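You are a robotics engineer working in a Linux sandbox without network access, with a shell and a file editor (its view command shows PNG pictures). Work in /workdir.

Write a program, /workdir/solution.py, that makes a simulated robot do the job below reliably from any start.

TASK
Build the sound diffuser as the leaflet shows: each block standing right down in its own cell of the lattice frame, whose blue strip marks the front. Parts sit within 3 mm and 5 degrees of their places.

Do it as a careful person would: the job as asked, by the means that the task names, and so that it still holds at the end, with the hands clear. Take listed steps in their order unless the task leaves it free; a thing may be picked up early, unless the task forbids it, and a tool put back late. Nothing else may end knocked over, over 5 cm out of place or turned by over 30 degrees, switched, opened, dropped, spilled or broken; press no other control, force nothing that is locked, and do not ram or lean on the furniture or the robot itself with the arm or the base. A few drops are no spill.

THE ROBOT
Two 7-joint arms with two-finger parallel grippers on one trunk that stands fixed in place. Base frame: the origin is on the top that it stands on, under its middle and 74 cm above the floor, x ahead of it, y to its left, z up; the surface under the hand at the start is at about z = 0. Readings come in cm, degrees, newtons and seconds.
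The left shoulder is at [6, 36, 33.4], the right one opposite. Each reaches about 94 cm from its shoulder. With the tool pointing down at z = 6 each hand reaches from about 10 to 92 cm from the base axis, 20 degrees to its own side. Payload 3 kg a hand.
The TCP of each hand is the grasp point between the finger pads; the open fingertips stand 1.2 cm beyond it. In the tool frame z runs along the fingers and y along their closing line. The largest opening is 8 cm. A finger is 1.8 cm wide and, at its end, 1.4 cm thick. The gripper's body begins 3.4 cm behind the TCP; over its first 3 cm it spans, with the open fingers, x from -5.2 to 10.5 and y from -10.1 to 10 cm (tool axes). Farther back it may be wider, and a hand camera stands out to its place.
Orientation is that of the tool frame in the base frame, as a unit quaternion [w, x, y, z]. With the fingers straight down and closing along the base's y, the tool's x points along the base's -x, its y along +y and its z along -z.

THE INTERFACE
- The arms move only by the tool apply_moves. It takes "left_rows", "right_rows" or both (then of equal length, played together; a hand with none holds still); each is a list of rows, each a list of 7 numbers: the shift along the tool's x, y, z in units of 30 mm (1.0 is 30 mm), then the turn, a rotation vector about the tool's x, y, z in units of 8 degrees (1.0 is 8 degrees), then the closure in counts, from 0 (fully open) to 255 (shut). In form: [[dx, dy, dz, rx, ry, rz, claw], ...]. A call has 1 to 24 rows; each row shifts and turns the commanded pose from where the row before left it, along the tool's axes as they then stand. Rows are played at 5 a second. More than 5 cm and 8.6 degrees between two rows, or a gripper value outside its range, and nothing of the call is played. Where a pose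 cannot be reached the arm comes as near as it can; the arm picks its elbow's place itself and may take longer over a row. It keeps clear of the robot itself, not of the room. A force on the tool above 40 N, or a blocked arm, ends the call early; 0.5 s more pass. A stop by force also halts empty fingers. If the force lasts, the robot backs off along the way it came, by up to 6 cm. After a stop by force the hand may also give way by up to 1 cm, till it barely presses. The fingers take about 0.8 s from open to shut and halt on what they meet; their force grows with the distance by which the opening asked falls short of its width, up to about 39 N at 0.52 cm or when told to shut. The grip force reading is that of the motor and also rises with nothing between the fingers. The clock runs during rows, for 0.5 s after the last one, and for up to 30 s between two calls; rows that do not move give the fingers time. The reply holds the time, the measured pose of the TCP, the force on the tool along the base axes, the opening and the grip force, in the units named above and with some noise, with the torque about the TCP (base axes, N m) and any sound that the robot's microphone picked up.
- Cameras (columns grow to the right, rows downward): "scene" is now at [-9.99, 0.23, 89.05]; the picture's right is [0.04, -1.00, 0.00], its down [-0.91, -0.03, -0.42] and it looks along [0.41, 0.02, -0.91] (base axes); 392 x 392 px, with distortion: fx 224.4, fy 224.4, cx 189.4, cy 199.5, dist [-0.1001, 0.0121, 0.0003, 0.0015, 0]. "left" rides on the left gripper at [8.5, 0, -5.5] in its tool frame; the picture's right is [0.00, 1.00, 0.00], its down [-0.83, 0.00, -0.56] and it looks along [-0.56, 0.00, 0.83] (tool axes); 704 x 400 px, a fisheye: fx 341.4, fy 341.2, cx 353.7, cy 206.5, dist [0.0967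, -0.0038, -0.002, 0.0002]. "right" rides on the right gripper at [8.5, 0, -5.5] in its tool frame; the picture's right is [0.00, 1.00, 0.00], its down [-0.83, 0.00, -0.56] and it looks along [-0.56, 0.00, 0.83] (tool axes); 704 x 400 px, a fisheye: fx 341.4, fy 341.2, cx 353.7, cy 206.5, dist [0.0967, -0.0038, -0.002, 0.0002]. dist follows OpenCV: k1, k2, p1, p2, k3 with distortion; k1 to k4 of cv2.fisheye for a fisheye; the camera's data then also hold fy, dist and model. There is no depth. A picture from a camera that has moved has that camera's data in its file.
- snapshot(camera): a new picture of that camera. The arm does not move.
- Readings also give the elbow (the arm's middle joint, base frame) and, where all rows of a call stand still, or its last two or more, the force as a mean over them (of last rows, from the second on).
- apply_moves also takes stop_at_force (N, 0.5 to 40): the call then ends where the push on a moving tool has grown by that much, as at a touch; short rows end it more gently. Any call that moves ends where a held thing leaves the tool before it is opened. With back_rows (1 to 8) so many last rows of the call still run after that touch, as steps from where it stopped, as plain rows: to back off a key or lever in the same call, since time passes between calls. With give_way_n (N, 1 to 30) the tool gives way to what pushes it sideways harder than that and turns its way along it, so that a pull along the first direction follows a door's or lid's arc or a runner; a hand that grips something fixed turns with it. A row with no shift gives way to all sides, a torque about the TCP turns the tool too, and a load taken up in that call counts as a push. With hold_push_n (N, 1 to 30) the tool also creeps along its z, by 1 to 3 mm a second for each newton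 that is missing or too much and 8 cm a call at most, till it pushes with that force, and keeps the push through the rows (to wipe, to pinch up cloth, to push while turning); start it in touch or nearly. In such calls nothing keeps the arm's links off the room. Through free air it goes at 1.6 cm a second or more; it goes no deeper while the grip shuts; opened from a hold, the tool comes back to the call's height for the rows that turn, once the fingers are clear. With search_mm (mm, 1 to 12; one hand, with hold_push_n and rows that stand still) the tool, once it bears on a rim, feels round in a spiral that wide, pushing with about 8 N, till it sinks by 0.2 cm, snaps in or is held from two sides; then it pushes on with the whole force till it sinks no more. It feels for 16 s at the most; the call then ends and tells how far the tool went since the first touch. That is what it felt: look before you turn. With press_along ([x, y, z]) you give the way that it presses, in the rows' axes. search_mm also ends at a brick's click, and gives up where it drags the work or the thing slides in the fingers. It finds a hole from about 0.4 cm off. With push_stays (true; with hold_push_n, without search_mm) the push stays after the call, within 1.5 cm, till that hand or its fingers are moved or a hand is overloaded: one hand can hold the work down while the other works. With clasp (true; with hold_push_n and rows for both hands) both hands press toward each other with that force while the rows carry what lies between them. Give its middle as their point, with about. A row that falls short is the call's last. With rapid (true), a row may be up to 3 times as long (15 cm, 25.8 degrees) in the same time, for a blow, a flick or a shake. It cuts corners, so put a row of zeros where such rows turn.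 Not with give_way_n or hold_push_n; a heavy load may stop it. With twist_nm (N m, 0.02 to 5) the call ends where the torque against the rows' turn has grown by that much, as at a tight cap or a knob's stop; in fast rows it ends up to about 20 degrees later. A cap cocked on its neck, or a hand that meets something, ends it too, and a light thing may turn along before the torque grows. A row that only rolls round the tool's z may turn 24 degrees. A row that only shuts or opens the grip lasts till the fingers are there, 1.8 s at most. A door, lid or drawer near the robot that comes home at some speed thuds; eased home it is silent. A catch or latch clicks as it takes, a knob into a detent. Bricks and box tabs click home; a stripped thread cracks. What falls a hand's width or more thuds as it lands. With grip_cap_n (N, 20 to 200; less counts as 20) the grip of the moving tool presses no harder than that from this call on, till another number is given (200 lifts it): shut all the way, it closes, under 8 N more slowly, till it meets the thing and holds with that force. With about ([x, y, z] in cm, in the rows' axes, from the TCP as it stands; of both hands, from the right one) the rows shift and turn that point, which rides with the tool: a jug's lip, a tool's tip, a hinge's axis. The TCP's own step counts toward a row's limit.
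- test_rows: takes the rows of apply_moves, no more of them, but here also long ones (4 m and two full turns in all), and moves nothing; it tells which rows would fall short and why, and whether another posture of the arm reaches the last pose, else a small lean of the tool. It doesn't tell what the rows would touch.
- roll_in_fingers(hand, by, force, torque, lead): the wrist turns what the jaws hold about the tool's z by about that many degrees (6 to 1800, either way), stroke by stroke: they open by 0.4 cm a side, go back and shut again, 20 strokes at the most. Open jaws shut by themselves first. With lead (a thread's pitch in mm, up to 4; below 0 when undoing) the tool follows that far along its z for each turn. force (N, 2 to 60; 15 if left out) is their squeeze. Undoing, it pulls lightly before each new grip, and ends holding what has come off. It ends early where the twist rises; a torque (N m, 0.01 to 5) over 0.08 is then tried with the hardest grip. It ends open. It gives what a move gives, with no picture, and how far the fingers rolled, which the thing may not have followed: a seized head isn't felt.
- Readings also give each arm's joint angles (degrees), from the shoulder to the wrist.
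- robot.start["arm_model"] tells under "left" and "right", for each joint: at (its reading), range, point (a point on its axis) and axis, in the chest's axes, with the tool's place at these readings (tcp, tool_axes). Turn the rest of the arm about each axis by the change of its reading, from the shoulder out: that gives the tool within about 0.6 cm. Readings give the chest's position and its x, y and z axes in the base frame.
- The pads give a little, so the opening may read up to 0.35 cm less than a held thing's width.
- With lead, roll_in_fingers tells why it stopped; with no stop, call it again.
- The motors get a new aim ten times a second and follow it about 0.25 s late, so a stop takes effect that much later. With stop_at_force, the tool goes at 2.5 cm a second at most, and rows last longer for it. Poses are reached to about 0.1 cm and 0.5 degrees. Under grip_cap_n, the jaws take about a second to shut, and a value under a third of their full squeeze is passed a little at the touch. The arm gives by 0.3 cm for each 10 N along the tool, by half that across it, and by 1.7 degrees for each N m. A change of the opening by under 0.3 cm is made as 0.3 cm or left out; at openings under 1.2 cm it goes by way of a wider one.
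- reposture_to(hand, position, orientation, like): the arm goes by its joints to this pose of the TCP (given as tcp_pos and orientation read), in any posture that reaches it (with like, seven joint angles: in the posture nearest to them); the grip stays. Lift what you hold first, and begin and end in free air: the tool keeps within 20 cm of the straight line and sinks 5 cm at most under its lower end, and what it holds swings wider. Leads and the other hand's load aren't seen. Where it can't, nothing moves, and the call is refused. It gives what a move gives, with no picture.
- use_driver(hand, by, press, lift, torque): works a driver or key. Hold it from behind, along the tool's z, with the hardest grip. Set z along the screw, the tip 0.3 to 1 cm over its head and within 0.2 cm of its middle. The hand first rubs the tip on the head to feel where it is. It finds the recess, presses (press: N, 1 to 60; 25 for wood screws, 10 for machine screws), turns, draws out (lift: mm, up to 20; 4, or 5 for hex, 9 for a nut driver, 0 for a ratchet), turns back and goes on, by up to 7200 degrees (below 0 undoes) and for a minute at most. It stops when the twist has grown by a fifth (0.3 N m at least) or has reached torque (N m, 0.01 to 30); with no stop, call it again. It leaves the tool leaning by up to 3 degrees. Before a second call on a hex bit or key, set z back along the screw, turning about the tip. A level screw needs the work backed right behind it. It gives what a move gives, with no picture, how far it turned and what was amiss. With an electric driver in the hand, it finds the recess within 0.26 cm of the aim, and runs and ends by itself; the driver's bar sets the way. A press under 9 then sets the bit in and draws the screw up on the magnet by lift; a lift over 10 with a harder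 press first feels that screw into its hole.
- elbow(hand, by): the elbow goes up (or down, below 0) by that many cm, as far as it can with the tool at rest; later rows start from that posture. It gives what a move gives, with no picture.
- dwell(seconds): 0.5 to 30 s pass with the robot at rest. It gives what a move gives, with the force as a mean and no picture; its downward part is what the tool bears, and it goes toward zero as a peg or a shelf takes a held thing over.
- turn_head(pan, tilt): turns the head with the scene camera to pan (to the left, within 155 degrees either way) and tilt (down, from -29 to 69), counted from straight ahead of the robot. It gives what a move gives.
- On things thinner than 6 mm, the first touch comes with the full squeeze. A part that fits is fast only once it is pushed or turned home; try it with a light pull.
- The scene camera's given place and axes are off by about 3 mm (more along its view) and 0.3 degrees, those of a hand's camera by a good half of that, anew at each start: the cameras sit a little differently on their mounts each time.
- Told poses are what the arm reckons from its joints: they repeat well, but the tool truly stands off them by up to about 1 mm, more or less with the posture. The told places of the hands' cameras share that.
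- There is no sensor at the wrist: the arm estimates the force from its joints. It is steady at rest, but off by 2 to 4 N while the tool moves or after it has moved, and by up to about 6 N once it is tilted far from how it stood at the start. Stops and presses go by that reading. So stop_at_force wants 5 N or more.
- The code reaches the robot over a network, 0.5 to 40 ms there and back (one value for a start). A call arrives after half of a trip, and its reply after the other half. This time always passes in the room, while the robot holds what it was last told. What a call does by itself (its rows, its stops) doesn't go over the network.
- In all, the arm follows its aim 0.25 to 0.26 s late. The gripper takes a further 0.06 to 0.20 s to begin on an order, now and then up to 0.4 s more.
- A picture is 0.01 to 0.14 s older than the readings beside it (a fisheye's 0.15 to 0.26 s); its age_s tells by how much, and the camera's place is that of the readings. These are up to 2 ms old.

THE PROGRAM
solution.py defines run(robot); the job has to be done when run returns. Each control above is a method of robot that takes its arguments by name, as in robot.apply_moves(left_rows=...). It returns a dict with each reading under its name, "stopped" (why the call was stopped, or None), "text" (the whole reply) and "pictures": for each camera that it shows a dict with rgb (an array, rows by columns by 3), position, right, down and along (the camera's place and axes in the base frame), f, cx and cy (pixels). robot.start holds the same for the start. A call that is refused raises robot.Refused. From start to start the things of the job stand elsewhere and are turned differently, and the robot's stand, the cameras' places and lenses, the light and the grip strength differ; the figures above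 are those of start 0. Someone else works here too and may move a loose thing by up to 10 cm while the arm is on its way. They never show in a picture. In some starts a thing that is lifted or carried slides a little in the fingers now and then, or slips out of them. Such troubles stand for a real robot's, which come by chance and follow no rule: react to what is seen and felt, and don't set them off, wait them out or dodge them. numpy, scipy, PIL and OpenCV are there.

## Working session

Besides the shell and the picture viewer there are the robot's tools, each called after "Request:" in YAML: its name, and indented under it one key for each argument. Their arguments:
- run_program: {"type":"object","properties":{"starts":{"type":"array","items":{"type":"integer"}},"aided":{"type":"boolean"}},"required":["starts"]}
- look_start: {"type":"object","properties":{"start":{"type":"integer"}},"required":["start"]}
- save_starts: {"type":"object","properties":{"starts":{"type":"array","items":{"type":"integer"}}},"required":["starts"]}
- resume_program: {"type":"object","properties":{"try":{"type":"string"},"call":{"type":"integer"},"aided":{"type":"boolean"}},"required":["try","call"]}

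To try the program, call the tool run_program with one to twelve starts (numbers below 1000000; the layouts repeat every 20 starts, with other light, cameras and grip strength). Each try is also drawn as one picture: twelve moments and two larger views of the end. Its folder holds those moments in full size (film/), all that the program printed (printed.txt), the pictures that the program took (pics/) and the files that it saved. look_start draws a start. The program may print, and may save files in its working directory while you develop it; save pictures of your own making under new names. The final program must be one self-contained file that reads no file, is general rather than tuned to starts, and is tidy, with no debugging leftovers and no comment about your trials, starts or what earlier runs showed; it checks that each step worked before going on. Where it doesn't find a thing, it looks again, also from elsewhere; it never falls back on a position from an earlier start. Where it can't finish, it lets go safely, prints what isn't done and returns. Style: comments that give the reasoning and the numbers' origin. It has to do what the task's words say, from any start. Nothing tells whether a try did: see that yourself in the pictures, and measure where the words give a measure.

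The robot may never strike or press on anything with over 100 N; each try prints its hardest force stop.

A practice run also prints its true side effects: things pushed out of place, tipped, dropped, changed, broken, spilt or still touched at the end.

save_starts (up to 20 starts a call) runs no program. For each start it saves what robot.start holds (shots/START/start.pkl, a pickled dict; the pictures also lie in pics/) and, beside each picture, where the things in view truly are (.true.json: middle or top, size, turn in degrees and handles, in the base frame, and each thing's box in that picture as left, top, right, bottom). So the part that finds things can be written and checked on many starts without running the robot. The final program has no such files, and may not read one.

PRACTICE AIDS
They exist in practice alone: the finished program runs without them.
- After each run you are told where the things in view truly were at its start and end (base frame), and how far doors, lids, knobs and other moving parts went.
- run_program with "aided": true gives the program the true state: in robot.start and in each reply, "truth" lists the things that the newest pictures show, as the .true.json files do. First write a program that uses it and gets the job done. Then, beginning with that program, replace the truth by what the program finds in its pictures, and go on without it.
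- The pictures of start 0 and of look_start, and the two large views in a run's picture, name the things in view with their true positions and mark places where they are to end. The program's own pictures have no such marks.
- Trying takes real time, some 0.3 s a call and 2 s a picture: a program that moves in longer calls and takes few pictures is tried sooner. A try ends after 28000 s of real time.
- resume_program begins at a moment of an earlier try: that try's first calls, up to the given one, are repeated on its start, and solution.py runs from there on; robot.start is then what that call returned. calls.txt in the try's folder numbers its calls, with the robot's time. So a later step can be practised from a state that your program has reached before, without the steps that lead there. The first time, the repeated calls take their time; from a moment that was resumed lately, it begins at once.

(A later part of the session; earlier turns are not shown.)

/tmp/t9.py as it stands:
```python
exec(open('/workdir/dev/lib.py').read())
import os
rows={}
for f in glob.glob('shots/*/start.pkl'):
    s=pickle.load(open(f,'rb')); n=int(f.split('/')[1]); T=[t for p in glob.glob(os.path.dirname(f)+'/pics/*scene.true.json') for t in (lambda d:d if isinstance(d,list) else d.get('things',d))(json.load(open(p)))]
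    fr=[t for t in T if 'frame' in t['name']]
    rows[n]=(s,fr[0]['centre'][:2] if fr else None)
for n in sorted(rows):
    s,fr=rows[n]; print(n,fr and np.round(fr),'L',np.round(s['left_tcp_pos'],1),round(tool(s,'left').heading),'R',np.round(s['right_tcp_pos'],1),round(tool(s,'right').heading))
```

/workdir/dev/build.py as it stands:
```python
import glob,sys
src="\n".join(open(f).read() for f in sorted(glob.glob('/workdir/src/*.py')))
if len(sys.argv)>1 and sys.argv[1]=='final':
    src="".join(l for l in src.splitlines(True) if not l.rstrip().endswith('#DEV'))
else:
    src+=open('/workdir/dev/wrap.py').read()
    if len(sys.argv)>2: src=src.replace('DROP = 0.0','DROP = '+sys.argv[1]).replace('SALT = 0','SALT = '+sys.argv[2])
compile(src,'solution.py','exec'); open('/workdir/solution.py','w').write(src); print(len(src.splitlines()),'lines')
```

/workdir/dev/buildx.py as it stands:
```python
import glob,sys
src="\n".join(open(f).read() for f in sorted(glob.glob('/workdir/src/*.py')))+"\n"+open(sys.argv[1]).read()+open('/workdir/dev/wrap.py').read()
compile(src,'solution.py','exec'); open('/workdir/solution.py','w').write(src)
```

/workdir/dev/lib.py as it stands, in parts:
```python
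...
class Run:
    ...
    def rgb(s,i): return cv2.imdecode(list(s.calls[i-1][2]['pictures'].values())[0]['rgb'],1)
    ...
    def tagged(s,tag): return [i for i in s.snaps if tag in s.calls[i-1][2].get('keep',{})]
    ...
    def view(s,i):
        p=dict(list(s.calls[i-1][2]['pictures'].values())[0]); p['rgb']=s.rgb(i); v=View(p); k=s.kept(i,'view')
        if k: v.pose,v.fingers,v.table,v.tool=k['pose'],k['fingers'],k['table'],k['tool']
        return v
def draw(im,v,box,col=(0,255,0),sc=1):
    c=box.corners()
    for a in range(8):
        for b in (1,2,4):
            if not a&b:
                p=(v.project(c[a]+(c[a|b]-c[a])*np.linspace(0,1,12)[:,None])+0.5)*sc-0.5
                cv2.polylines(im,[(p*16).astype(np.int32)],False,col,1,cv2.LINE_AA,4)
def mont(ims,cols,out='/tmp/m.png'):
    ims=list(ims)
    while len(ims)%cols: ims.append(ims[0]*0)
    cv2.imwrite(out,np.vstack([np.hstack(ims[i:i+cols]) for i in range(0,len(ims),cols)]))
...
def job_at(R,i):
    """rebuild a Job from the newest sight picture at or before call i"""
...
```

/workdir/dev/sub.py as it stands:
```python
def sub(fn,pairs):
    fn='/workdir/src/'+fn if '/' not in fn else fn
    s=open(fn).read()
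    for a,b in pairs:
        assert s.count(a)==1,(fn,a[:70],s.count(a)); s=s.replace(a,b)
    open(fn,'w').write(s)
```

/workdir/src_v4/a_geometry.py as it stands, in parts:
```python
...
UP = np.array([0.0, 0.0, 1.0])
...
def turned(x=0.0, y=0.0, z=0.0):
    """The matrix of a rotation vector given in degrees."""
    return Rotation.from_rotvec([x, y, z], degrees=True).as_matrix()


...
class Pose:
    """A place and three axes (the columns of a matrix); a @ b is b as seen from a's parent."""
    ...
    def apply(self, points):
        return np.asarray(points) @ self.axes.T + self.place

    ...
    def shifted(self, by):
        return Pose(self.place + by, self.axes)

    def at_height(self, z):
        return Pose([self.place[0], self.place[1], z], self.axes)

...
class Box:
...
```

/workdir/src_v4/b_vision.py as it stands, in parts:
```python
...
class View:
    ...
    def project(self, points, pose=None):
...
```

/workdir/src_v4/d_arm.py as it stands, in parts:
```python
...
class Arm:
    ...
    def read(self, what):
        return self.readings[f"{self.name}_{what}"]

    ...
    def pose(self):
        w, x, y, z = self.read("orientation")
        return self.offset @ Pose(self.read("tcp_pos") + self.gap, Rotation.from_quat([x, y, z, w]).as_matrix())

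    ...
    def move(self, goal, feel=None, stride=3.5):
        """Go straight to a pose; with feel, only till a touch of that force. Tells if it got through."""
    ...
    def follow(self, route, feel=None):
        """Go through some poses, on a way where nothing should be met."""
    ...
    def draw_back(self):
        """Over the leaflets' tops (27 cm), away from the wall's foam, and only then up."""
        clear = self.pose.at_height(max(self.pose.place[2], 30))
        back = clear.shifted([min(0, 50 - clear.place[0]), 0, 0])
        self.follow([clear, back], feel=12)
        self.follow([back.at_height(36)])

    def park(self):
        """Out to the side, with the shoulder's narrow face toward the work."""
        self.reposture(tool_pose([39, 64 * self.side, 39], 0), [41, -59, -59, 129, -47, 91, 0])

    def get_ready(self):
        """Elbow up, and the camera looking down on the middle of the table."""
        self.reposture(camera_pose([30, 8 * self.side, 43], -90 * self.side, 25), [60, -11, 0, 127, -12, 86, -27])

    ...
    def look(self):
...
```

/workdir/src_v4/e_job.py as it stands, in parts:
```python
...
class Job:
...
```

View /tmp/m.png

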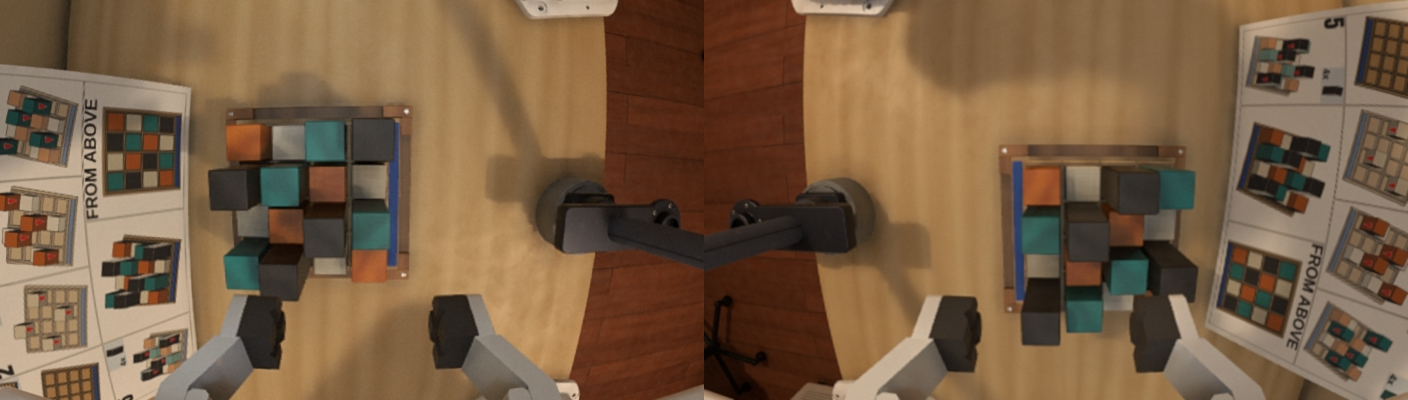

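```bash
cd /workdir && python3 - <<'E'
exec(open('/workdir/dev/sub.py').read())
sub('d_arm.py',[
('''        """Over the leaflets' tops (27 cm), away from the wall's foam, and only then up."""
        clear = self.pose.at_height(max(self.pose.place[2], 30))
        back = clear.shifted([min(0, 50 - clear.place[0]), 0, 0])
        self.follow([clear, back], feel=12)
        self.follow([back.at_height(36)])
''','''        """Away from the wall, whose foam may hang over the hand, and only then up."""
        for _ in range(3):
            if self.move(self.pose.shifted([min(0, 46 - self.pose.place[0]), 0, 0]), feel=10):
                break
            # The leaflets lean away from the robot: only fingers behind a top edge can catch on one.
            self.move(self.pose.shifted([0.8, 0, 1.5]), feel=10)
        self.follow([self.pose.at_height(36)])
''')])
E
cat > dev/exp4.py <<'E'
def run(robot):
    job = Job(robot)
    for arm in job.arms: arm.draw_back()
    job.arms[1].park(); job.arms[0].get_ready(); job.arms[0].park(); job.arms[1].get_ready()
    print([l[:120] for l in _LOG if not l.endswith("None")])
E
python3 dev/buildx.py dev/exp4.py
```

```text
(no output)
```

Request:
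save_starts:
  starts: [1000,1020,1040,1060,1080,1100,1120,1140,1160,1180,1200,1220,1240,1260,1010,1030,1050,1016,1036,1056]

```text
shots/1000: start.pkl, pics/000_scene.true.json, pics/000_right.true.json, pics/000_left.true.json
shots/1020: start.pkl, pics/000_scene.true.json, pics/000_right.true.json, pics/000_left.true.json
shots/1040: start.pkl, pics/000_scene.true.json, pics/000_right.true.json, pics/000_left.true.json
shots/1060: start.pkl, pics/000_scene.true.json, pics/000_right.true.json, pics/000_left.true.json
shots/1080: start.pkl, pics/000_scene.true.json, pics/000_right.true.json, pics/000_left.true.json
shots/1100: start.pkl, pics/000_scene.true.json, pics/000_right.true.json, pics/000_left.true.json
shots/1120: start.pkl, pics/000_scene.true.json, pics/000_right.true.json, pics/000_left.true.json
shots/1140: start.pkl, pics/000_scene.true.json, pics/000_right.true.json, pics/000_left.true.json
shots/1160: start.pkl, pics/000_scene.true.json, pics/000_right.true.json, pics/000_left.true.json
shots/1180: start.pkl, pics/000_scene.true.json, pics/000_right.true.json, pics/000_left.true.json
shots/1200: start.pkl, pics/000_scene.true.json, pics/000_right.true.json, pics/000_left.true.json
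shots/1220: start.pkl, pics/000_scene.true.json, pics/000_right.true.json, pics/000_left.true.json
shots/1240: start.pkl, pics/000_scene.true.json, pics/000_right.true.json, pics/000_left.true.json
shots/1260: start.pkl, pics/000_scene.true.json, pics/000_right.true.json, pics/000_left.true.json
shots/1010: start.pkl, pics/000_scene.true.json, pics/000_right.true.json, pics/000_left.true.json
shots/1030: start.pkl, pics/000_scene.true.json, pics/000_right.true.json, pics/000_left.true.json
shots/1050: start.pkl, pics/000_scene.true.json, pics/000_right.true.json, pics/000_left.true.json
shots/1016: start.pkl, pics/000_scene.true.json, pics/000_right.true.json, pics/000_left.true.json
shots/1036: start.pkl, pics/000_scene.true.json, pics/000_right.true.json, pics/000_left.true.json
shots/1056: start.pkl, pics/000_scene.true.json, pics/000_right.true.json, pics/000_left.true.json
```

```bash
cd /workdir && python3 /tmp/t9.py | tail -20 | sed 's/None //'
```

```text
1000 L [51.  23.2 30.4] 0 R [ 51.4 -13.   30.7] 0
1010 L [58.1 28.2 32.4] 0 R [ 54.6 -12.   33.6] 0
1016 L [55.2 25.8 33.3] 0 R [ 45.6 -16.5  30.2] 0
1020 L [45.3 17.4 35. ] 0 R [ 50.9 -18.9  30.9] 0
1030 L [58.2 27.8 34.8] 0 R [ 54.9 -10.8  34.4] 0
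1036 L [48.  29.8 32.4] 0 R [ 46.5 -14.1  33.8] 0
1040 L [52.  20.7 25.4] 0 R [ 48.9 -18.6  24.6] 0
1050 L [47.4 31.8 28. ] 0 R [ 46.6 -13.6  33.4] 0
1056 L [47.4 19.9 32.6] 0 R [ 54.1 -14.5  28.6] 0
1060 L [52.9 27.  30.6] 0 R [ 45.  -18.3  32.6] 0
1080 L [59.  34.6 26.2] 0 R [ 53.4 -17.5  32.5] 0
1100 L [48.6 19.9 34.3] 0 R [ 45.4 -17.   31. ] 0
1120 L [50.6 26.4 32.3] 0 R [ 54.5 -18.3  27.2] 0
1140 L [48.7 27.7 32.9] 0 R [ 46.9 -12.3  24.8] 0
1160 L [47.3 22.7 31.6] 0 R [ 50.7 -12.5  35.3] 0
1180 L [59.1 36.1 29.1] 0 R [ 51.  -23.2  26.3] 0
1200 L [50.9 29.2 31. ] 0 R [ 49.2 -21.5  28.2] 0
1220 L [51.1 22.9 31.1] 0 R [ 51.6 -22.6  34.1] 0
1240 L [56.2 26.1 31.4] 0 R [ 51.4 -24.   34.6] 0
1260 L [54.7 21.4 25.8] 0 R [ 45.6 -16.6  32. ] 0
```

Request:
run_program:
  starts: [100,1080,1260,1030]
  aided: true

```text
start 100: the program ran to its end; ended at 22 s after 12 calls; force stops 0; side effects: none; picture: runs/029_start100/film.png
truly, at the start (base frame, cm): white block middle [2.2, 18.7, 2.3], turned -121.0 degrees; white block middle [12.1, 18.9, 2.3], turned -122.0 degrees; white block middle [12.6, -13.0, 2.3], turned -74.0 degrees; white block middle [14.8, -21.9, 2.3], turned -87.0 degrees; orange block middle [22.0, 25.2, 3.5], turned -84.0 degrees; orange block middle [21.8, 17.6, 3.5], turned -87.0 degrees; orange block middle [21.3, -12.9, 3.5], turned -83.0 degrees; orange block middle [22.5, -20.4, 3.5], turned -94.0 degrees; teal block middle [29.7, 25.2, 4.8], turned -82.0 degrees; teal block middle [28.3, 18.5, 4.8], turned -83.0 degrees; teal block middle [28.3, -12.6, 4.8], turned -85.0 degrees; teal block middle [30.0, -19.5, 4.8], turned -89.0 degrees; black block middle [38.1, 28.9, 6.0], turned -78.0 degrees; black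 block middle [37.2, 21.5, 6.0], turned -89.0 degrees; black block middle [35.3, -12.1, 6.0], turned -87.0 degrees; black block middle [36.9, -24.1, 6.0], turned -67.0 degrees
truly, at the end (base frame, cm): white block middle [2.2, 18.7, 2.3], turned -121.0 degrees; white block middle [12.1, 18.9, 2.3], turned -122.0 degrees; white block middle [12.6, -13.0, 2.3], turned -74.0 degrees; white block middle [14.8, -21.9, 2.3], turned -87.0 degrees; orange block middle [22.0, 25.2, 3.5], turned -84.0 degrees; orange block middle [21.8, 17.6, 3.5], turned -87.0 degrees; orange block middle [21.3, -12.9, 3.5], turned -83.0 degrees; orange block middle [22.5, -20.4, 3.5], turned -94.0 degrees; teal block middle [29.7, 25.2, 4.8], turned -82.0 degrees; teal block middle [28.3, 18.5, 4.8], turned -83.0 degrees; teal block middle [28.3, -12.6, 4.8], turned -85.0 degrees; teal block middle [30.0, -19.5, 4.8], turned -89.0 degrees; black block middle [38.1, 28.9, 6.0], turned -78.0 degrees; black block middle [32.6, 20.7, 6.0], turned -99.0 degrees; black block middle [35.3, -12.1, 6.0], turned -87.0 degrees; black block middle [36.9, -24.1, 6.0], turned -67.0 degrees
['  1    5.1 move left [46.   23.21 26.36] 0 err [35.9  0.   4.8] [-0.92 -0.23  0.69] [0.2, 0.0, 0.0] 7.99 stopped in row ']
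cpu 0 robot 22 calls 12 troubles 0 drops 0 slid 0

start 1080: the program ran to its end; ended at 24 s after 10 calls; force stops 0; side effects: none; picture: runs/029_start1080/film.png
truly, at the start (base frame, cm): white block middle [2.2, 18.7, 2.3], turned -121.0 degrees; white block middle [12.1, 18.9, 2.3], turned -122.0 degrees; white block middle [12.6, -13.0, 2.3], turned -74.0 degrees; white block middle [14.8, -21.9, 2.3], turned -87.0 degrees; orange block middle [22.0, 25.2, 3.5], turned -84.0 degrees; orange block middle [21.8, 17.6, 3.5], turned -87.0 degrees; orange block middle [21.3, -12.9, 3.5], turned -83.0 degrees; orange block middle [22.5, -20.4, 3.5], turned -94.0 degrees; teal block middle [29.7, 25.2, 4.8], turned -82.0 degrees; teal block middle [28.3, 18.5, 4.8], turned -83.0 degrees; teal block middle [28.3, -12.6, 4.8], turned -85.0 degrees; teal block middle [30.0, -19.5, 4.8], turned -89.0 degrees; black block middle [38.1, 28.9, 6.0], turned -78.0 degrees; black block middle [37.2, 21.5, 6.0], turned -89.0 degrees; black block middle [35.3, -12.1, 6.0], turned -87.0 degrees; black block middle [36.9, -24.1, 6.0], turned -67.0 degrees
truly, at the end (base frame, cm): white block middle [2.2, 18.7, 2.3], turned -121.0 degrees; white block middle [12.1, 18.9, 2.3], turned -122.0 degrees; white block middle [12.6, -13.0, 2.3], turned -74.0 degrees; white block middle [14.8, -21.9, 2.3], turned -87.0 degrees; orange block middle [22.0, 25.2, 3.5], turned -84.0 degrees; orange block middle [21.8, 17.6, 3.5], turned -87.0 degrees; orange block middle [21.3, -12.9, 3.5], turned -83.0 degrees; orange block middle [22.5, -20.4, 3.5], turned -94.0 degrees; teal block middle [29.7, 25.2, 4.8], turned -82.0 degrees; teal block middle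 [28.3, 18.5, 4.8], turned -83.0 degrees; teal block middle [28.3, -12.6, 4.8], turned -85.0 degrees; teal block middle [30.0, -19.5, 4.8], turned -89.0 degrees; black block middle [38.1, 28.9, 6.0], turned -78.0 degrees; black block middle [37.2, 21.5, 6.0], turned -89.0 degrees; black block middle [35.3, -12.1, 6.0], turned -87.0 degrees; black block middle [36.9, -24.1, 6.0], turned -67.0 degrees
[]
cpu 0 robot 23 calls 10 troubles 0 drops 0 slid 0

start 1260: the program ran to its end; ended at 19 s after 10 calls; force stops 0; side effects: none; picture: runs/029_start1260/film.png
truly, at the start (base frame, cm): white block middle [2.2, 18.7, 2.3], turned -121.0 degrees; white block middle [12.1, 18.9, 2.3], turned -122.0 degrees; white block middle [12.6, -13.0, 2.3], turned -74.0 degrees; white block middle [14.8, -21.9, 2.3], turned -87.0 degrees; orange block middle [22.0, 25.2, 3.5], turned -84.0 degrees; orange block middle [21.8, 17.6, 3.5], turned -87.0 degrees; orange block middle [21.3, -12.9, 3.5], turned -83.0 degrees; orange block middle [22.5, -20.4, 3.5], turned -94.0 degrees; teal block middle [29.7, 25.2, 4.8], turned -82.0 degrees; teal block middle [28.3, 18.5, 4.8], turned -83.0 degrees; teal block middle [28.3, -12.6, 4.8], turned -85.0 degrees; teal block middle [30.0, -19.5, 4.8], turned -89.0 degrees; black block middle [38.1, 28.9, 6.0], turned -78.0 degrees; black block middle [37.2, 21.5, 6.0], turned -89.0 degrees; black block middle [35.3, -12.1, 6.0], turned -87.0 degrees; black block middle [36.9, -24.1, 6.0], turned -67.0 degrees
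truly, at the end (base frame, cm): white block middle [2.2, 18.7, 2.3], turned -121.0 degrees; white block middle [12.1, 18.9, 2.3], turned -122.0 degrees; white block middle [12.6, -13.0, 2.3], turned -74.0 degrees; white block middle [14.8, -21.9, 2.3], turned -87.0 degrees; orange block middle [22.0, 25.2, 3.5], turned -84.0 degrees; orange block middle [21.8, 17.6, 3.5], turned -87.0 degrees; orange block middle [21.3, -12.9, 3.5], turned -83.0 degrees; orange block middle [22.5, -20.4, 3.5], turned -94.0 degrees; teal block middle [29.7, 25.2, 4.8], turned -82.0 degrees; teal block middle [28.3, 18.5, 4.8], turned -83.0 degrees; teal block middle [28.3, -12.6, 4.8], turned -85.0 degrees; teal block middle [30.0, -19.5, 4.8], turned -89.0 degrees; black block middle [38.1, 28.9, 6.0], turned -78.0 degrees; black block middle [37.2, 21.5, 6.0], turned -89.0 degrees; black block middle [35.3, -12.1, 6.0], turned -87.0 degrees; black block middle [36.9, -24.1, 6.0], turned -67.0 degrees
[]
cpu 0 robot 19 calls 10 troubles 0 drops 0 slid 0

start 1030: the program ran to its end; ended at 24 s after 10 calls; force stops 0; side effects: none; picture: runs/029_start1030/film.png
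truly, at the start (base frame, cm): white block middle [22.2, 28.6, 2.3], turned -106.0 degrees; white block middle [14.9, 16.6, 2.3], turned -73.0 degrees; white block middle [21.0, -13.9, 2.3], turned -89.0 degrees; white block middle [11.9, -17.2, 2.3], turned -106.0 degrees; orange block middle [29.7, 24.5, 3.5], turned -100.0 degrees; orange block middle [26.0, 18.4, 3.5], turned -83.0 degrees; orange block middle [28.7, -13.0, 3.5], turned -89.0 degrees; orange block middle [27.9, -19.3, 3.5], turned -80.0 degrees; teal block middle [36.3, 24.7, 4.8], turned -96.0 degrees; teal block middle [34.3, 18.1, 4.8], turned -92.0 degrees; teal block middle [34.9, -13.3, 4.8], turned -80.0 degrees; teal block middle [35.0, -23.2, 4.8], turned -89.0 degrees; black block middle [42.5, 27.8, 6.0], turned -72.0 degrees; black block middle [40.4, 18.7, 6.0], turned -76.0 degrees; black block middle [42.9, -12.9, 6.0], turned 32.0 degrees; black block middle [45.8, -22.2, 6.0], turned -116.0 degrees
truly, at the end (base frame, cm): white block middle [22.2, 28.6, 2.3], turned -106.0 degrees; white block middle [14.9, 16.6, 2.3], turned -73.0 degrees; white block middle [21.0, -13.9, 2.3], turned -89.0 degrees; white block middle [11.9, -17.2, 2.3], turned -106.0 degrees; orange block middle [29.7, 24.5, 3.5], turned -100.0 degrees; orange block middle [26.0, 18.4, 3.5], turned -83.0 degrees; orange block middle [28.7, -13.0, 3.5], turned -89.0 degrees; orange block middle [27.9, -19.3, 3.5], turned -80.0 degrees; teal block middle [36.3, 24.7, 4.8], turned -96.0 degrees; teal block middle [34.3, 18.1, 4.8], turned -92.0 degrees; teal block middle [34.9, -13.3, 4.8], turned -80.0 degrees; teal block middle [35.0, -23.2, 4.8], turned -89.0 degrees; black block middle [42.5, 27.8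, 6.0], turned -72.0 degrees; black block middle [40.4, 18.7, 6.0], turned -76.0 degrees; black block middle [42.9, -12.9, 6.0], turned 32.0 degrees; black block middle [45.8, -22.2, 6.0], turned -116.0 degrees
[]
cpu 0 robot 24 calls 10 troubles 0 drops 0 slid 0
```

```bash
cd /workdir && cut -c1-260 runs/029_start100/notes.txt | head -5; cut -c1-150 runs/029_start1260/notes.txt | head -1; python3 - <<'E'
exec(open('/workdir/dev/lib.py').read())
R=Run('029_start100')
print(R.start['left_joint angles'],R.start['left_elbow'],R.start['left_ft_force'])
for i in range(3): r=R.calls[i][2]; print(r['time_s'],len(R.calls[i][1]['left_rows']),r['left_tcp_pos'],r['left_joint angles'],r['left_elbow'],r['left_torque'])
print(R.calls[0][2]['text'][-520:])
im=cv2.imread('/workdir/shots/100/pics/000_left.png'); F=sorted(glob.glob('/workdir/runs/029_start100/film/*')); print([f[-9:] for f in F])
mont([im]+[cv2.resize(cv2.imread(F[k])[:200,150:502],(704,400)) for k in (0,2,3)],2)
E
```

```text
  1    5.1 move left [46.   23.21 26.36] 0 err [35.9  0.   4.8] [-0.92 -0.23  0.69] [0.2, 0.0, 0.0] 7.99 stopped in row 4 (left hand): the force on the tool changed by as much as was asked; the commanded pose now lies on the row's line, as far along as the too
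  2    6.3 move left [50.39 23.21 28.34] 1 err [-0.1  0.   0.3] [ 0.23 -0.11 -0.11] [0.1, -1.1, -0.6] 8.00 None
  3    8.6 move left [46.   23.21 28.37] 1 err [-0.2 -0.5 -0.3] [ 0.   -0.   -0.11] [1.6, 0.0, -1.0] 8.00 None
  4    9.8 move left [45.98 23.16 36.  ] 0 err [0.  0.4 0.1] [-0.11  0.    0.11] [2.0, -0.6, -1.2] 8.00 None
  5   10.5 move right [ 44.85 -18.59  32.85] 0 err [0.  0.1 0. ] [0. 0. 0.] [-0.1, -0.1, 0.2] 8.00 None
  1    4.1 move left [46.   21.37 25.77] 0 err [ 0.8 -0.3 -0.6] [-0.   -0.11  0.  ] [1.5, 0.9, 1.7] 8.00 None
[8.7, 4.5, 4.9, 123.6, -0.5, 51.9, 13.9] [16.4, 33.71, 64.29] [0.0, 0.0, 0.0]
5.1 4 [49.59, 23.21, 26.84] [10.1, -11.4, 6.0, 141.6, 2.6, 49.3, 15.0] [7.6, 34.82, 66.01] [0.01, -0.15, -0.01]
6.3 1 [50.38, 23.21, 28.37] [9.9, -11.5, 5.9, 139.2, 2.3, 51.7, 14.9] [7.6, 34.9, 66.0] [0.03, -0.1, -0.07]
8.6 2 [45.98, 23.16, 28.34] [11.0, -19.0, 6.6, 146.6, 3.5, 51.7, 15.6] [3.3, 35.58, 65.97] [0.07, 0.08, 0.07]
.05, -0.01, -0.1]
right_grip_width: 8.0
right_gripper_force: 0.1
right_joint angles: [63.3, -25.9, -36.4, 140.6, -17.3, 62.0, 38.0]
right_elbow: [6.81, -45.19, 64.72]
left joints allow a turn about the tool's z of: [230.0, -110.0]
chest position: [0.01, -0.01, 33.39]
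chest axes: [[1.0, 0.0, 0.0], [0.0, 1.0, 0.0], [0.0, 0.0, 1.0]]
head pan, tilt: [2.8, 69.0]
stopped in row 4 (left hand): the force on the tool changed by as much as was asked; the commanded pose now lies on the row's line, as far along as the tool got
['00_0s.png', '01_0s.png', '02_5s.png', '03_5s.png', '4_10s.png', '5_10s.png', '6_17s.png', '7_17s.png', '8_22s.png', '9_22s.png', '0_22s.png', '1_22s.png']
```

View /tmp/m.png

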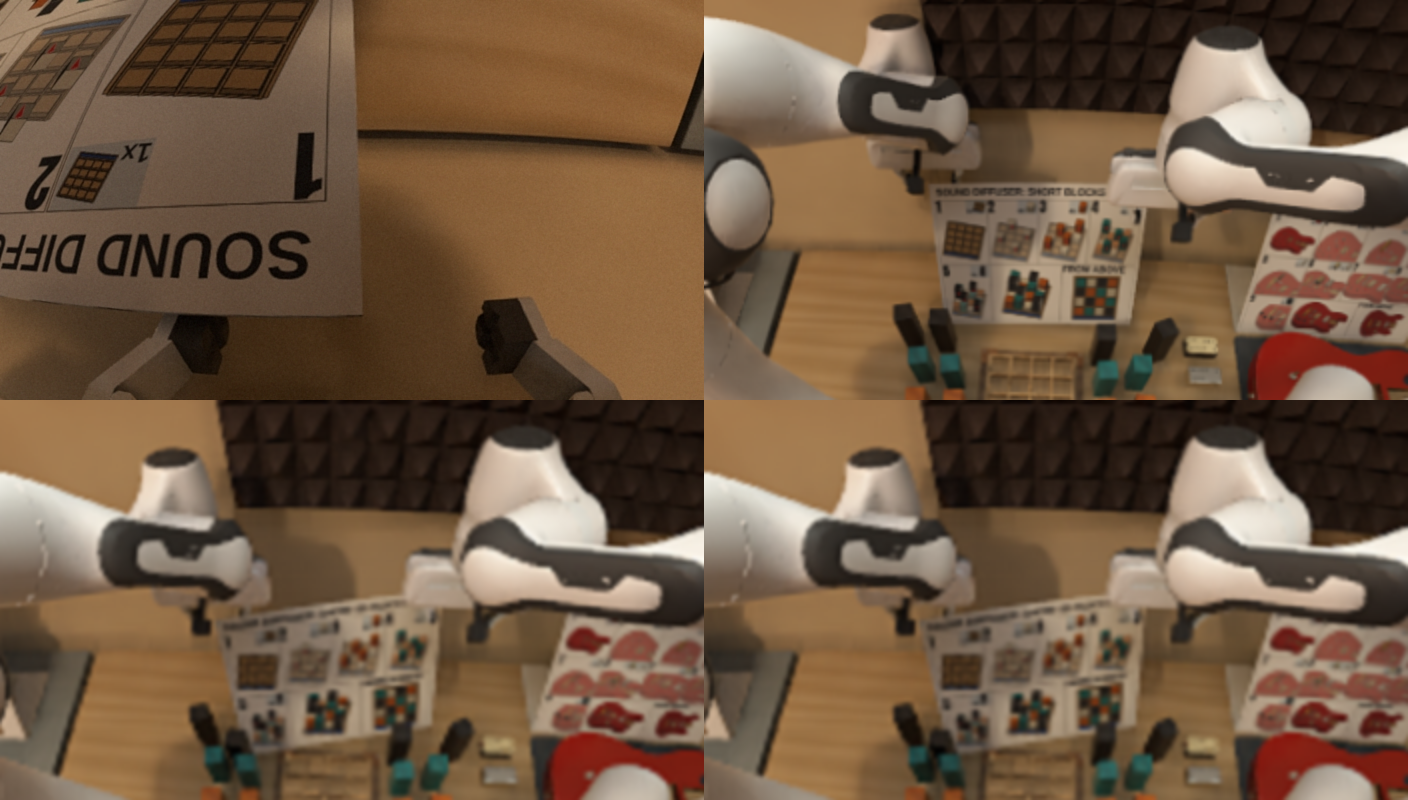

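```bash
cd /workdir && cat > dev/exp5.py <<'E'
def run(robot):
    job = Job(robot); a = job.arms[0]
    a.look()
    a.move(a.pose.at_height(32), feel=5, stride=0.3)
    a.move(a.pose.shifted(-UP*0.3)); a.look()
    a.move(a.pose.shifted([-4,0,0]), feel=8); a.look()
    a.move(a.pose.shifted([-6,0,0]), feel=8); a.look()
    a.move(a.pose.shifted([0,0,7]), feel=8); a.look()
E
python3 dev/buildx.py dev/exp5.py
```

```text
(no output)
```

Request:
run_program:
  starts: [100]
  aided: true

```text
start 100: the program ran to its end; ended at 18 s after 15 calls; force stops 0; side effects: none; picture: runs/030_start100/film.png
truly, at the start (base frame, cm): white block middle [2.2, 18.7, 2.3], turned -121.0 degrees; white block middle [12.1, 18.9, 2.3], turned -122.0 degrees; white block middle [12.6, -13.0, 2.3], turned -74.0 degrees; white block middle [14.8, -21.9, 2.3], turned -87.0 degrees; orange block middle [22.0, 25.2, 3.5], turned -84.0 degrees; orange block middle [21.8, 17.6, 3.5], turned -87.0 degrees; orange block middle [21.3, -12.9, 3.5], turned -83.0 degrees; orange block middle [22.5, -20.4, 3.5], turned -94.0 degrees; teal block middle [29.7, 25.2, 4.8], turned -82.0 degrees; teal block middle [28.3, 18.5, 4.8], turned -83.0 degrees; teal block middle [28.3, -12.6, 4.8], turned -85.0 degrees; teal block middle [30.0, -19.5, 4.8], turned -89.0 degrees; black block middle [38.1, 28.9, 6.0], turned -78.0 degrees; black block middle [37.2, 21.5, 6.0], turned -89.0 degrees; black block middle [35.3, -12.1, 6.0], turned -87.0 degrees; black block middle [36.9, -24.1, 6.0], turned -67.0 degrees
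truly, at the end (base frame, cm): white block middle [2.2, 18.7, 2.3], turned -121.0 degrees; white block middle [12.1, 18.9, 2.3], turned -122.0 degrees; white block middle [12.6, -13.0, 2.3], turned -74.0 degrees; white block middle [14.8, -21.9, 2.3], turned -87.0 degrees; orange block middle [22.0, 25.2, 3.5], turned -84.0 degrees; orange block middle [21.8, 17.6, 3.5], turned -87.0 degrees; orange block middle [21.3, -12.9, 3.5], turned -83.0 degrees; orange block middle [22.5, -20.4, 3.5], turned -94.0 degrees; teal block middle [29.7, 25.2, 4.8], turned -82.0 degrees; teal block middle [28.3, 18.5, 4.8], turned -83.0 degrees; teal block middle [28.3, -12.6, 4.8], turned -85.0 degrees; teal block middle [30.0, -19.5, 4.8], turned -89.0 degrees; black block middle [38.1, 28.9, 6.0], turned -78.0 degrees; black block middle [37.2, 21.5, 6.0], turned -89.0 degrees; black block middle [35.3, -12.1, 6.0], turned -87.0 degrees; black block middle [36.9, -24.1, 6.0], turned -67.0 degrees
cpu 0 robot 17 calls 15 troubles 0 drops 0 slid 0
```

```bash
cd /workdir && r=$(ls -t runs | head -1); cut -c1-170 runs/$r/notes.txt; python3 - <<E
exec(open('/workdir/dev/lib.py').read())
R=Run('$r'); mont([R.rgb(i)[...,::-1] for i in R.snaps[:2]+R.snaps[3:]],2)
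E
```

```text
  3    3.9 move left [59.31 23.26 32.  ] 0 err [ -0.5   0.3 -30.2] [ 0.11 -0.11  0.  ] [-0.9, 0.6, -2.6] 8.00 stopped in row 11 (left hand): the force on the tool changed
  4    4.7 move left [59.26 23.29 28.68] 0 err [ 1.   0.3 -0.4] [-0.11  0.11  0.  ] [-1.2, 0.1, -1.2] 8.00 None
  7    8.1 move left [55.34 23.31 28.64] 0 err [-0.5 -1.  -0.2] [0. 0. 0.] [1.3, -0.1, 0.4] 8.00 None
 10   12.2 move left [49.29 23.23 28.62] 0 err [-0.2  0.1  0.1] [ 0.   -0.11  0.  ] [2.0, -0.8, -1.4] 8.00 None
 13   16.8 move left [49.28 23.27 35.61] 0 err [-0.4  0.3  0. ] [0. 0. 0.] [0.6, -0.2, -1.4] 8.00 None
```

View /tmp/m.png

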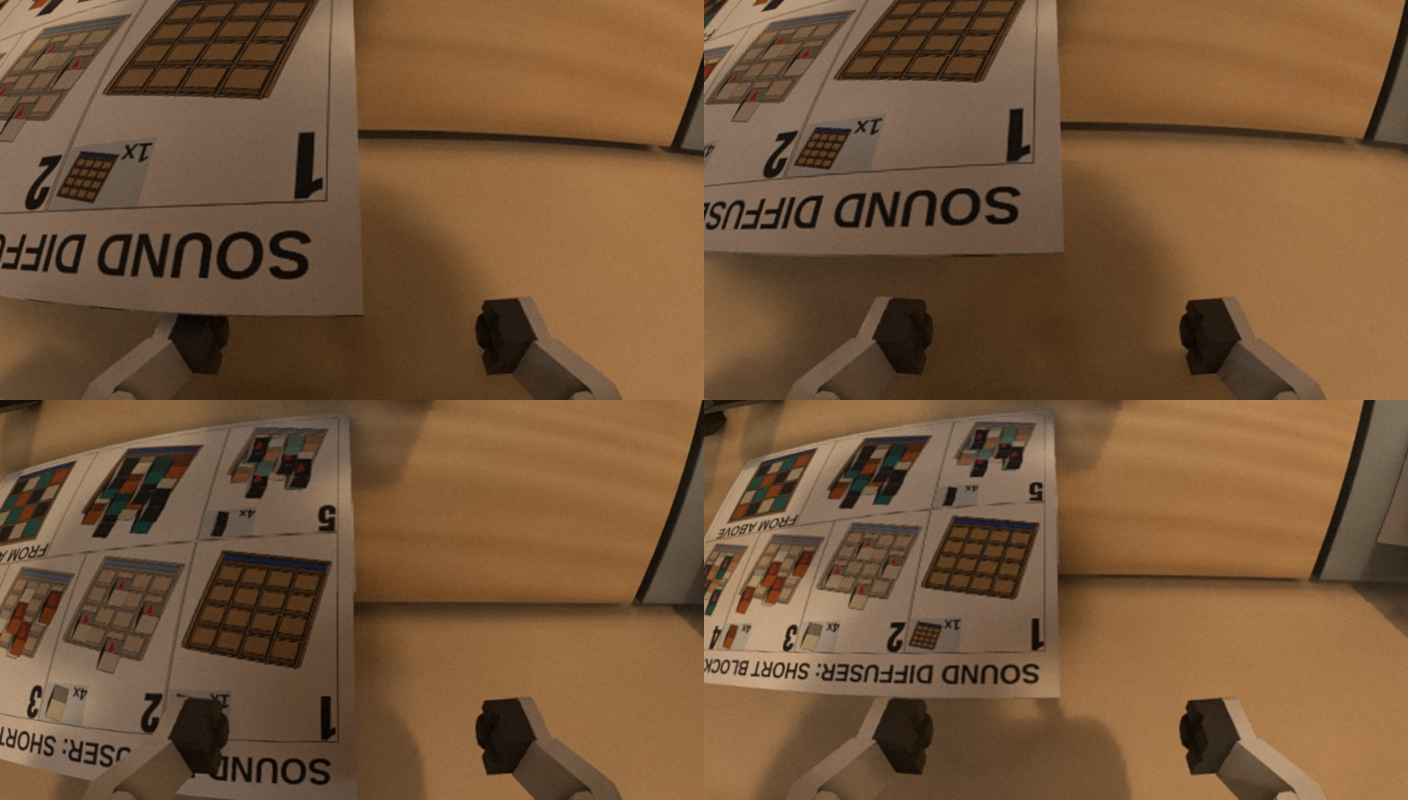

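```bash
cd /workdir && cat > /tmp/t10.py <<'E'
exec(open('/workdir/dev/lib.py').read())
from scipy.optimize import least_squares
R=Run('030_start100'); V=[R.view(i) for i in R.snaps]
obs=[(V[0],(362.5,315)),(V[1],(1063-704,253)),(V[4],(1059-704,697-400))]
r=least_squares(lambda p:np.concatenate([v.project(p)-np.array(px) for v,px in obs]),[57,23,26]); print('top-left',r.x,r.fun)
obs=[(V[3],(349,417-400)),(V[4],(1054-704,411-400))]
r=least_squares(lambda p:np.concatenate([v.project(p)-np.array(px) for v,px in obs]),[43,23,0]); print('bottom-left',r.x,r.fun)
for n in sorted(glob.glob('runs/01[5-9]_start0')+glob.glob('runs/02[45]_*')):
    try: Q=Run(n[5:]); j,b=job_at(Q,Q.tagged('sight')[0])
    except Exception: continue
    s=[b for b in j.fixed if abs(b.half[0]-8.5)<1e-6][0]; print(n[5:],(s.pose.apply([-8,0,-15.25])-j.frame.place).round(1)[:2],round(s.pose.heading),end=' | ')
E
python3 /tmp/t10.py
```

```text
top-left [57.43 23.45 26.83] [-0.49 -0.18 -0.14 -0.16  1.61  0.82]
bottom-left [41.66 23.07 18.8 ] [-0.08 -0.02  0.12  0.03]
015_start0 [20.  -0.3] 0 | 017_start0 [19.  -0.5] 5 | 018_start0 [21.  -0.5] 0 | 024_start14 [18.4  4.5] -5 | 024_start15 [19.   8.9] 0 | 024_start16 [19.   0.3] 0 | 024_start17 [18.7  3.7] 5 | 024_start18 [18.   3.4] -1 | 024_start19 [19.  10.5] -5 | 025_start10 [19.   8.5] 0 | 025_start11 [18.1  7.4] -1 | 025_start13 [19.  -0.9] 0 | 025_start16 [19.   0.3] 0 | 
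```

```bash
cd /workdir && cat > /tmp/t11.py <<'E'
exec(open('/workdir/dev/lib.py').read())
ims=[]
for n in ('018_start0','024_start14','024_start15','024_start17','024_start19','025_start11','019_start6','019_start9'):
    Q=Run(n); j,b=job_at(Q,Q.tagged('sight')[0]); s=[b for b in j.fixed if abs(b.half[0]-8.5)<1e-6][0]
    i=[i for i in Q.snaps if Q.view(i).pose.place[2]>40 and Q.calls[i-1][1]['camera']=='right'][0]; v=Q.view(i); im=Q.rgb(i)[...,::-1].copy()
    foot=s.pose.apply([-8,0,-15.25]); draw(im,v,Box(s.pose@Pose([-8,0,0]),[0,21.5,15.25]),(0,0,255))
    draw(im,v,Box(Pose([j.frame.place[0]+17.4,foot[1],0],turned(y=30))@Pose([0,0,15.5]),[0,21.5,15.5]),(0,255,0))
    ims.append(im[:,:352])
mont(ims,4)
E
python3 /tmp/t11.py
```

```text
(no output)
```

View /tmp/m.png

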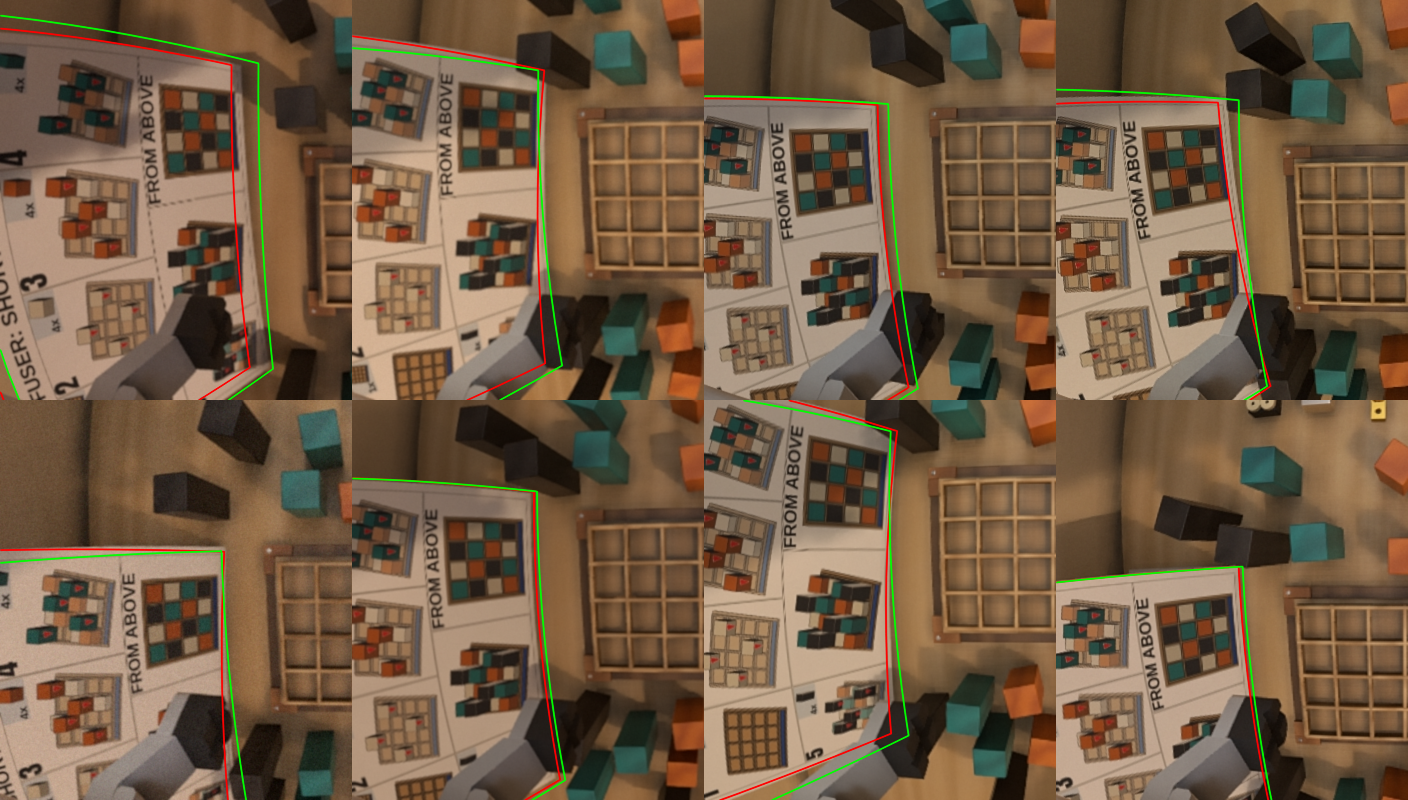

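```bash
cd /workdir && python3 - <<'E'
exec(open('/workdir/dev/sub.py').read())
sub('d_arm.py',[
('''        """Away from the wall, whose foam may hang over the hand, and only then up."""
        for _ in range(3):
            if self.move(self.pose.shifted([min(0, 46 - self.pose.place[0]), 0, 0]), feel=10):
                break
            # The leaflets lean away from the robot: only fingers behind a top edge can catch on one.
            self.move(self.pose.shifted([0.8, 0, 1.5]), feel=10)
        self.follow([self.pose.at_height(36)])
''','''        """Away from the wall, and only then up.

        The fingers may begin behind a leaflet, and the gripper under the wall's foam. With the TCP at
        28.5 the tips are over a leaflet's top edge (26.8), and the gripper is still under the foam (40).
        """
        self.move(self.pose.at_height(max(self.pose.place[2], 28.5)), feel=8)
        for _ in range(3):
            if self.move(self.pose.shifted([min(0, 46 - self.pose.place[0]), 0, 0]), feel=10):
                break
        self.follow([self.pose.at_height(36)])
''')])
E
python3 dev/buildx.py dev/exp4.py
```

```text
(no output)
```

Request:
run_program:
  starts: [100]
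  aided: true

```text
start 100: the program ran to its end; ended at 23 s after 12 calls; force stops 0; side effects: none; picture: runs/031_start100/film.png
truly, at the start (base frame, cm): white block middle [2.2, 18.7, 2.3], turned -121.0 degrees; white block middle [12.1, 18.9, 2.3], turned -122.0 degrees; white block middle [12.6, -13.0, 2.3], turned -74.0 degrees; white block middle [14.8, -21.9, 2.3], turned -87.0 degrees; orange block middle [22.0, 25.2, 3.5], turned -84.0 degrees; orange block middle [21.8, 17.6, 3.5], turned -87.0 degrees; orange block middle [21.3, -12.9, 3.5], turned -83.0 degrees; orange block middle [22.5, -20.4, 3.5], turned -94.0 degrees; teal block middle [29.7, 25.2, 4.8], turned -82.0 degrees; teal block middle [28.3, 18.5, 4.8], turned -83.0 degrees; teal block middle [28.3, -12.6, 4.8], turned -85.0 degrees; teal block middle [30.0, -19.5, 4.8], turned -89.0 degrees; black block middle [38.1, 28.9, 6.0], turned -78.0 degrees; black block middle [37.2, 21.5, 6.0], turned -89.0 degrees; black block middle [35.3, -12.1, 6.0], turned -87.0 degrees; black block middle [36.9, -24.1, 6.0], turned -67.0 degrees
truly, at the end (base frame, cm): white block middle [2.2, 18.7, 2.3], turned -121.0 degrees; white block middle [12.1, 18.9, 2.3], turned -122.0 degrees; white block middle [12.6, -13.0, 2.3], turned -74.0 degrees; white block middle [14.8, -21.9, 2.3], turned -87.0 degrees; orange block middle [22.0, 25.2, 3.5], turned -84.0 degrees; orange block middle [21.8, 17.6, 3.5], turned -87.0 degrees; orange block middle [21.3, -12.9, 3.5], turned -83.0 degrees; orange block middle [22.5, -20.4, 3.5], turned -94.0 degrees; teal block middle [29.7, 25.2, 4.8], turned -82.0 degrees; teal block middle [28.3, 18.5, 4.8], turned -83.0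 degrees; teal block middle [28.3, -12.6, 4.8], turned -85.0 degrees; teal block middle [30.0, -19.5, 4.8], turned -89.0 degrees; black block middle [38.1, 28.9, 6.0], turned -78.0 degrees; black block middle [37.2, 21.5, 6.0], turned -89.0 degrees; black block middle [35.3, -12.1, 6.0], turned -87.0 degrees; black block middle [36.9, -24.1, 6.0], turned -67.0 degrees
[]
cpu 0 robot 22 calls 12 troubles 0 drops 0 slid 0
```

```bash
cd /workdir && r=$(ls -t runs | head -1); cut -c1-150 runs/$r/notes.txt; python3 - <<E
exec(open('/workdir/dev/lib.py').read())
F=sorted(glob.glob('/workdir/runs/$r/film/*'))
mont([cv2.resize(cv2.imread(F[k])[:240,150:502],(528,360)) for k in (0,-1)],2)
E
```

```text
  1    1.4 move left [59.27 23.21 28.5 ] 0 err [ 0.   0.  -0.3] [0. 0. 0.] [1.2, 0.5, -2.0] 8.00 None
  2    7.3 move left [46.   23.21 28.47] 0 err [-0.3 -0.5  0.7] [0. 0. 0.] [0.7, 0.3, -1.2] 8.00 None
  3    8.4 move left [45.97 23.16 36.  ] 0 err [0.1 0.5 0.2] [ 0.   -0.11  0.11] [-0.2, -0.7, -2.1] 8.00 None
  4    9.2 move right [ 44.85 -18.59  32.85] 0 err [0.  0.1 0. ] [0. 0. 0.] [-0.2, 0.0, 0.1] 8.00 None
  5    9.9 move right [ 44.85 -18.58  32.85] 0 err [ 0.  -0.1  0. ] [0. 0. 0.] [-0.2, -0.1, 0.1] 8.00 None
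  6   10.7 move right [ 44.85 -18.59  36.  ] 0 err [ 0.2 -0.2  0.1] [ 0.   -0.11  0.  ] [-0.1, 0.3, -0.1] 8.00 None
  7   11.6 move right [ 39.   -18.61  36.01] 0 err [-0.7 -0.2 -0.1] [-0.11 -0.12 -0.11] [-0.9, -0.6, 0.4] 8.00 None
  8   14.2 repose right [39.3, -56.1, -58.5, 129.4, -44.9, 89.1, -1.9] None
  9   15.2 move left [39.   23.21 36.02] 0 err [ 0.   0.1 -1. ] [ 0.   -0.11 -0.  ] [1.1, 0.0, -0.9] 8.00 None
 10   17.2 repose left [59.0, -10.8, 1.1, 126.9, -12.1, 85.8, -27.1] None
 11   19.8 repose left [38.6, -55.5, -58.4, 129.6, -44.6, 88.3, -2.5] None
 12   22.9 repose right [61.0, -10.8, -0.9, 126.9, -12.1, 85.9, -26.6] None
```

View /tmp/m.png

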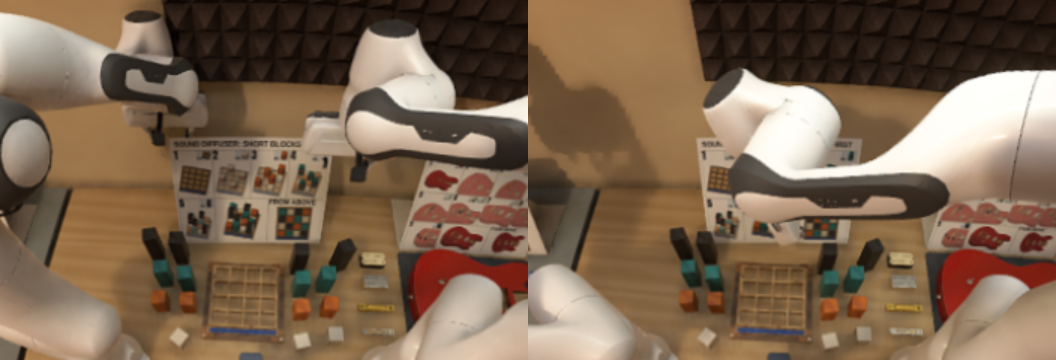

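```bash
cd /workdir && python3 - <<'E'
exec(open('/workdir/dev/sub.py').read())
sub('d_arm.py',[
('''        self.move(self.pose.at_height(max(self.pose.place[2], 28.5)), feel=8)
        for _ in range(3):
            if self.move(self.pose.shifted([min(0, 46 - self.pose.place[0]), 0, 0]), feel=10):
''','''        for height in (28.5, 29.5, 30.5):         # higher only if something catches
            self.move(self.pose.at_height(max(self.pose.place[2], height)), feel=8)
            if self.move(self.pose.shifted([min(0, 46 - self.pose.place[0]), 0, 0]), feel=10):
''')])
E
python3 dev/build.py final && cp solution.py final_v2.py && diff final_v1.py final_v2.py
```

```text
1548 lines
829,833c829,838
<         """Over the leaflets' tops (27 cm), away from the wall's foam, and only then up."""
<         clear = self.pose.at_height(max(self.pose.place[2], 30))
<         back = clear.shifted([min(0, 50 - clear.place[0]), 0, 0])
<         self.follow([clear, back], feel=12)
<         self.follow([back.at_height(36)])
---
>         """Away from the wall, and only then up.
> 
>         The fingers may begin behind a leaflet, and the gripper under the wall's foam. With the TCP at
>         28.5 the tips are over a leaflet's top edge (26.8), and the gripper is still under the foam (40).
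>         """
>         for height in (28.5, 29.5, 30.5):         # higher only if something catches
>             self.move(self.pose.at_height(max(self.pose.place[2], height)), feel=8)
>             if self.move(self.pose.shifted([min(0, 46 - self.pose.place[0]), 0, 0]), feel=10):
>                 break
>         self.follow([self.pose.at_height(36)])
```

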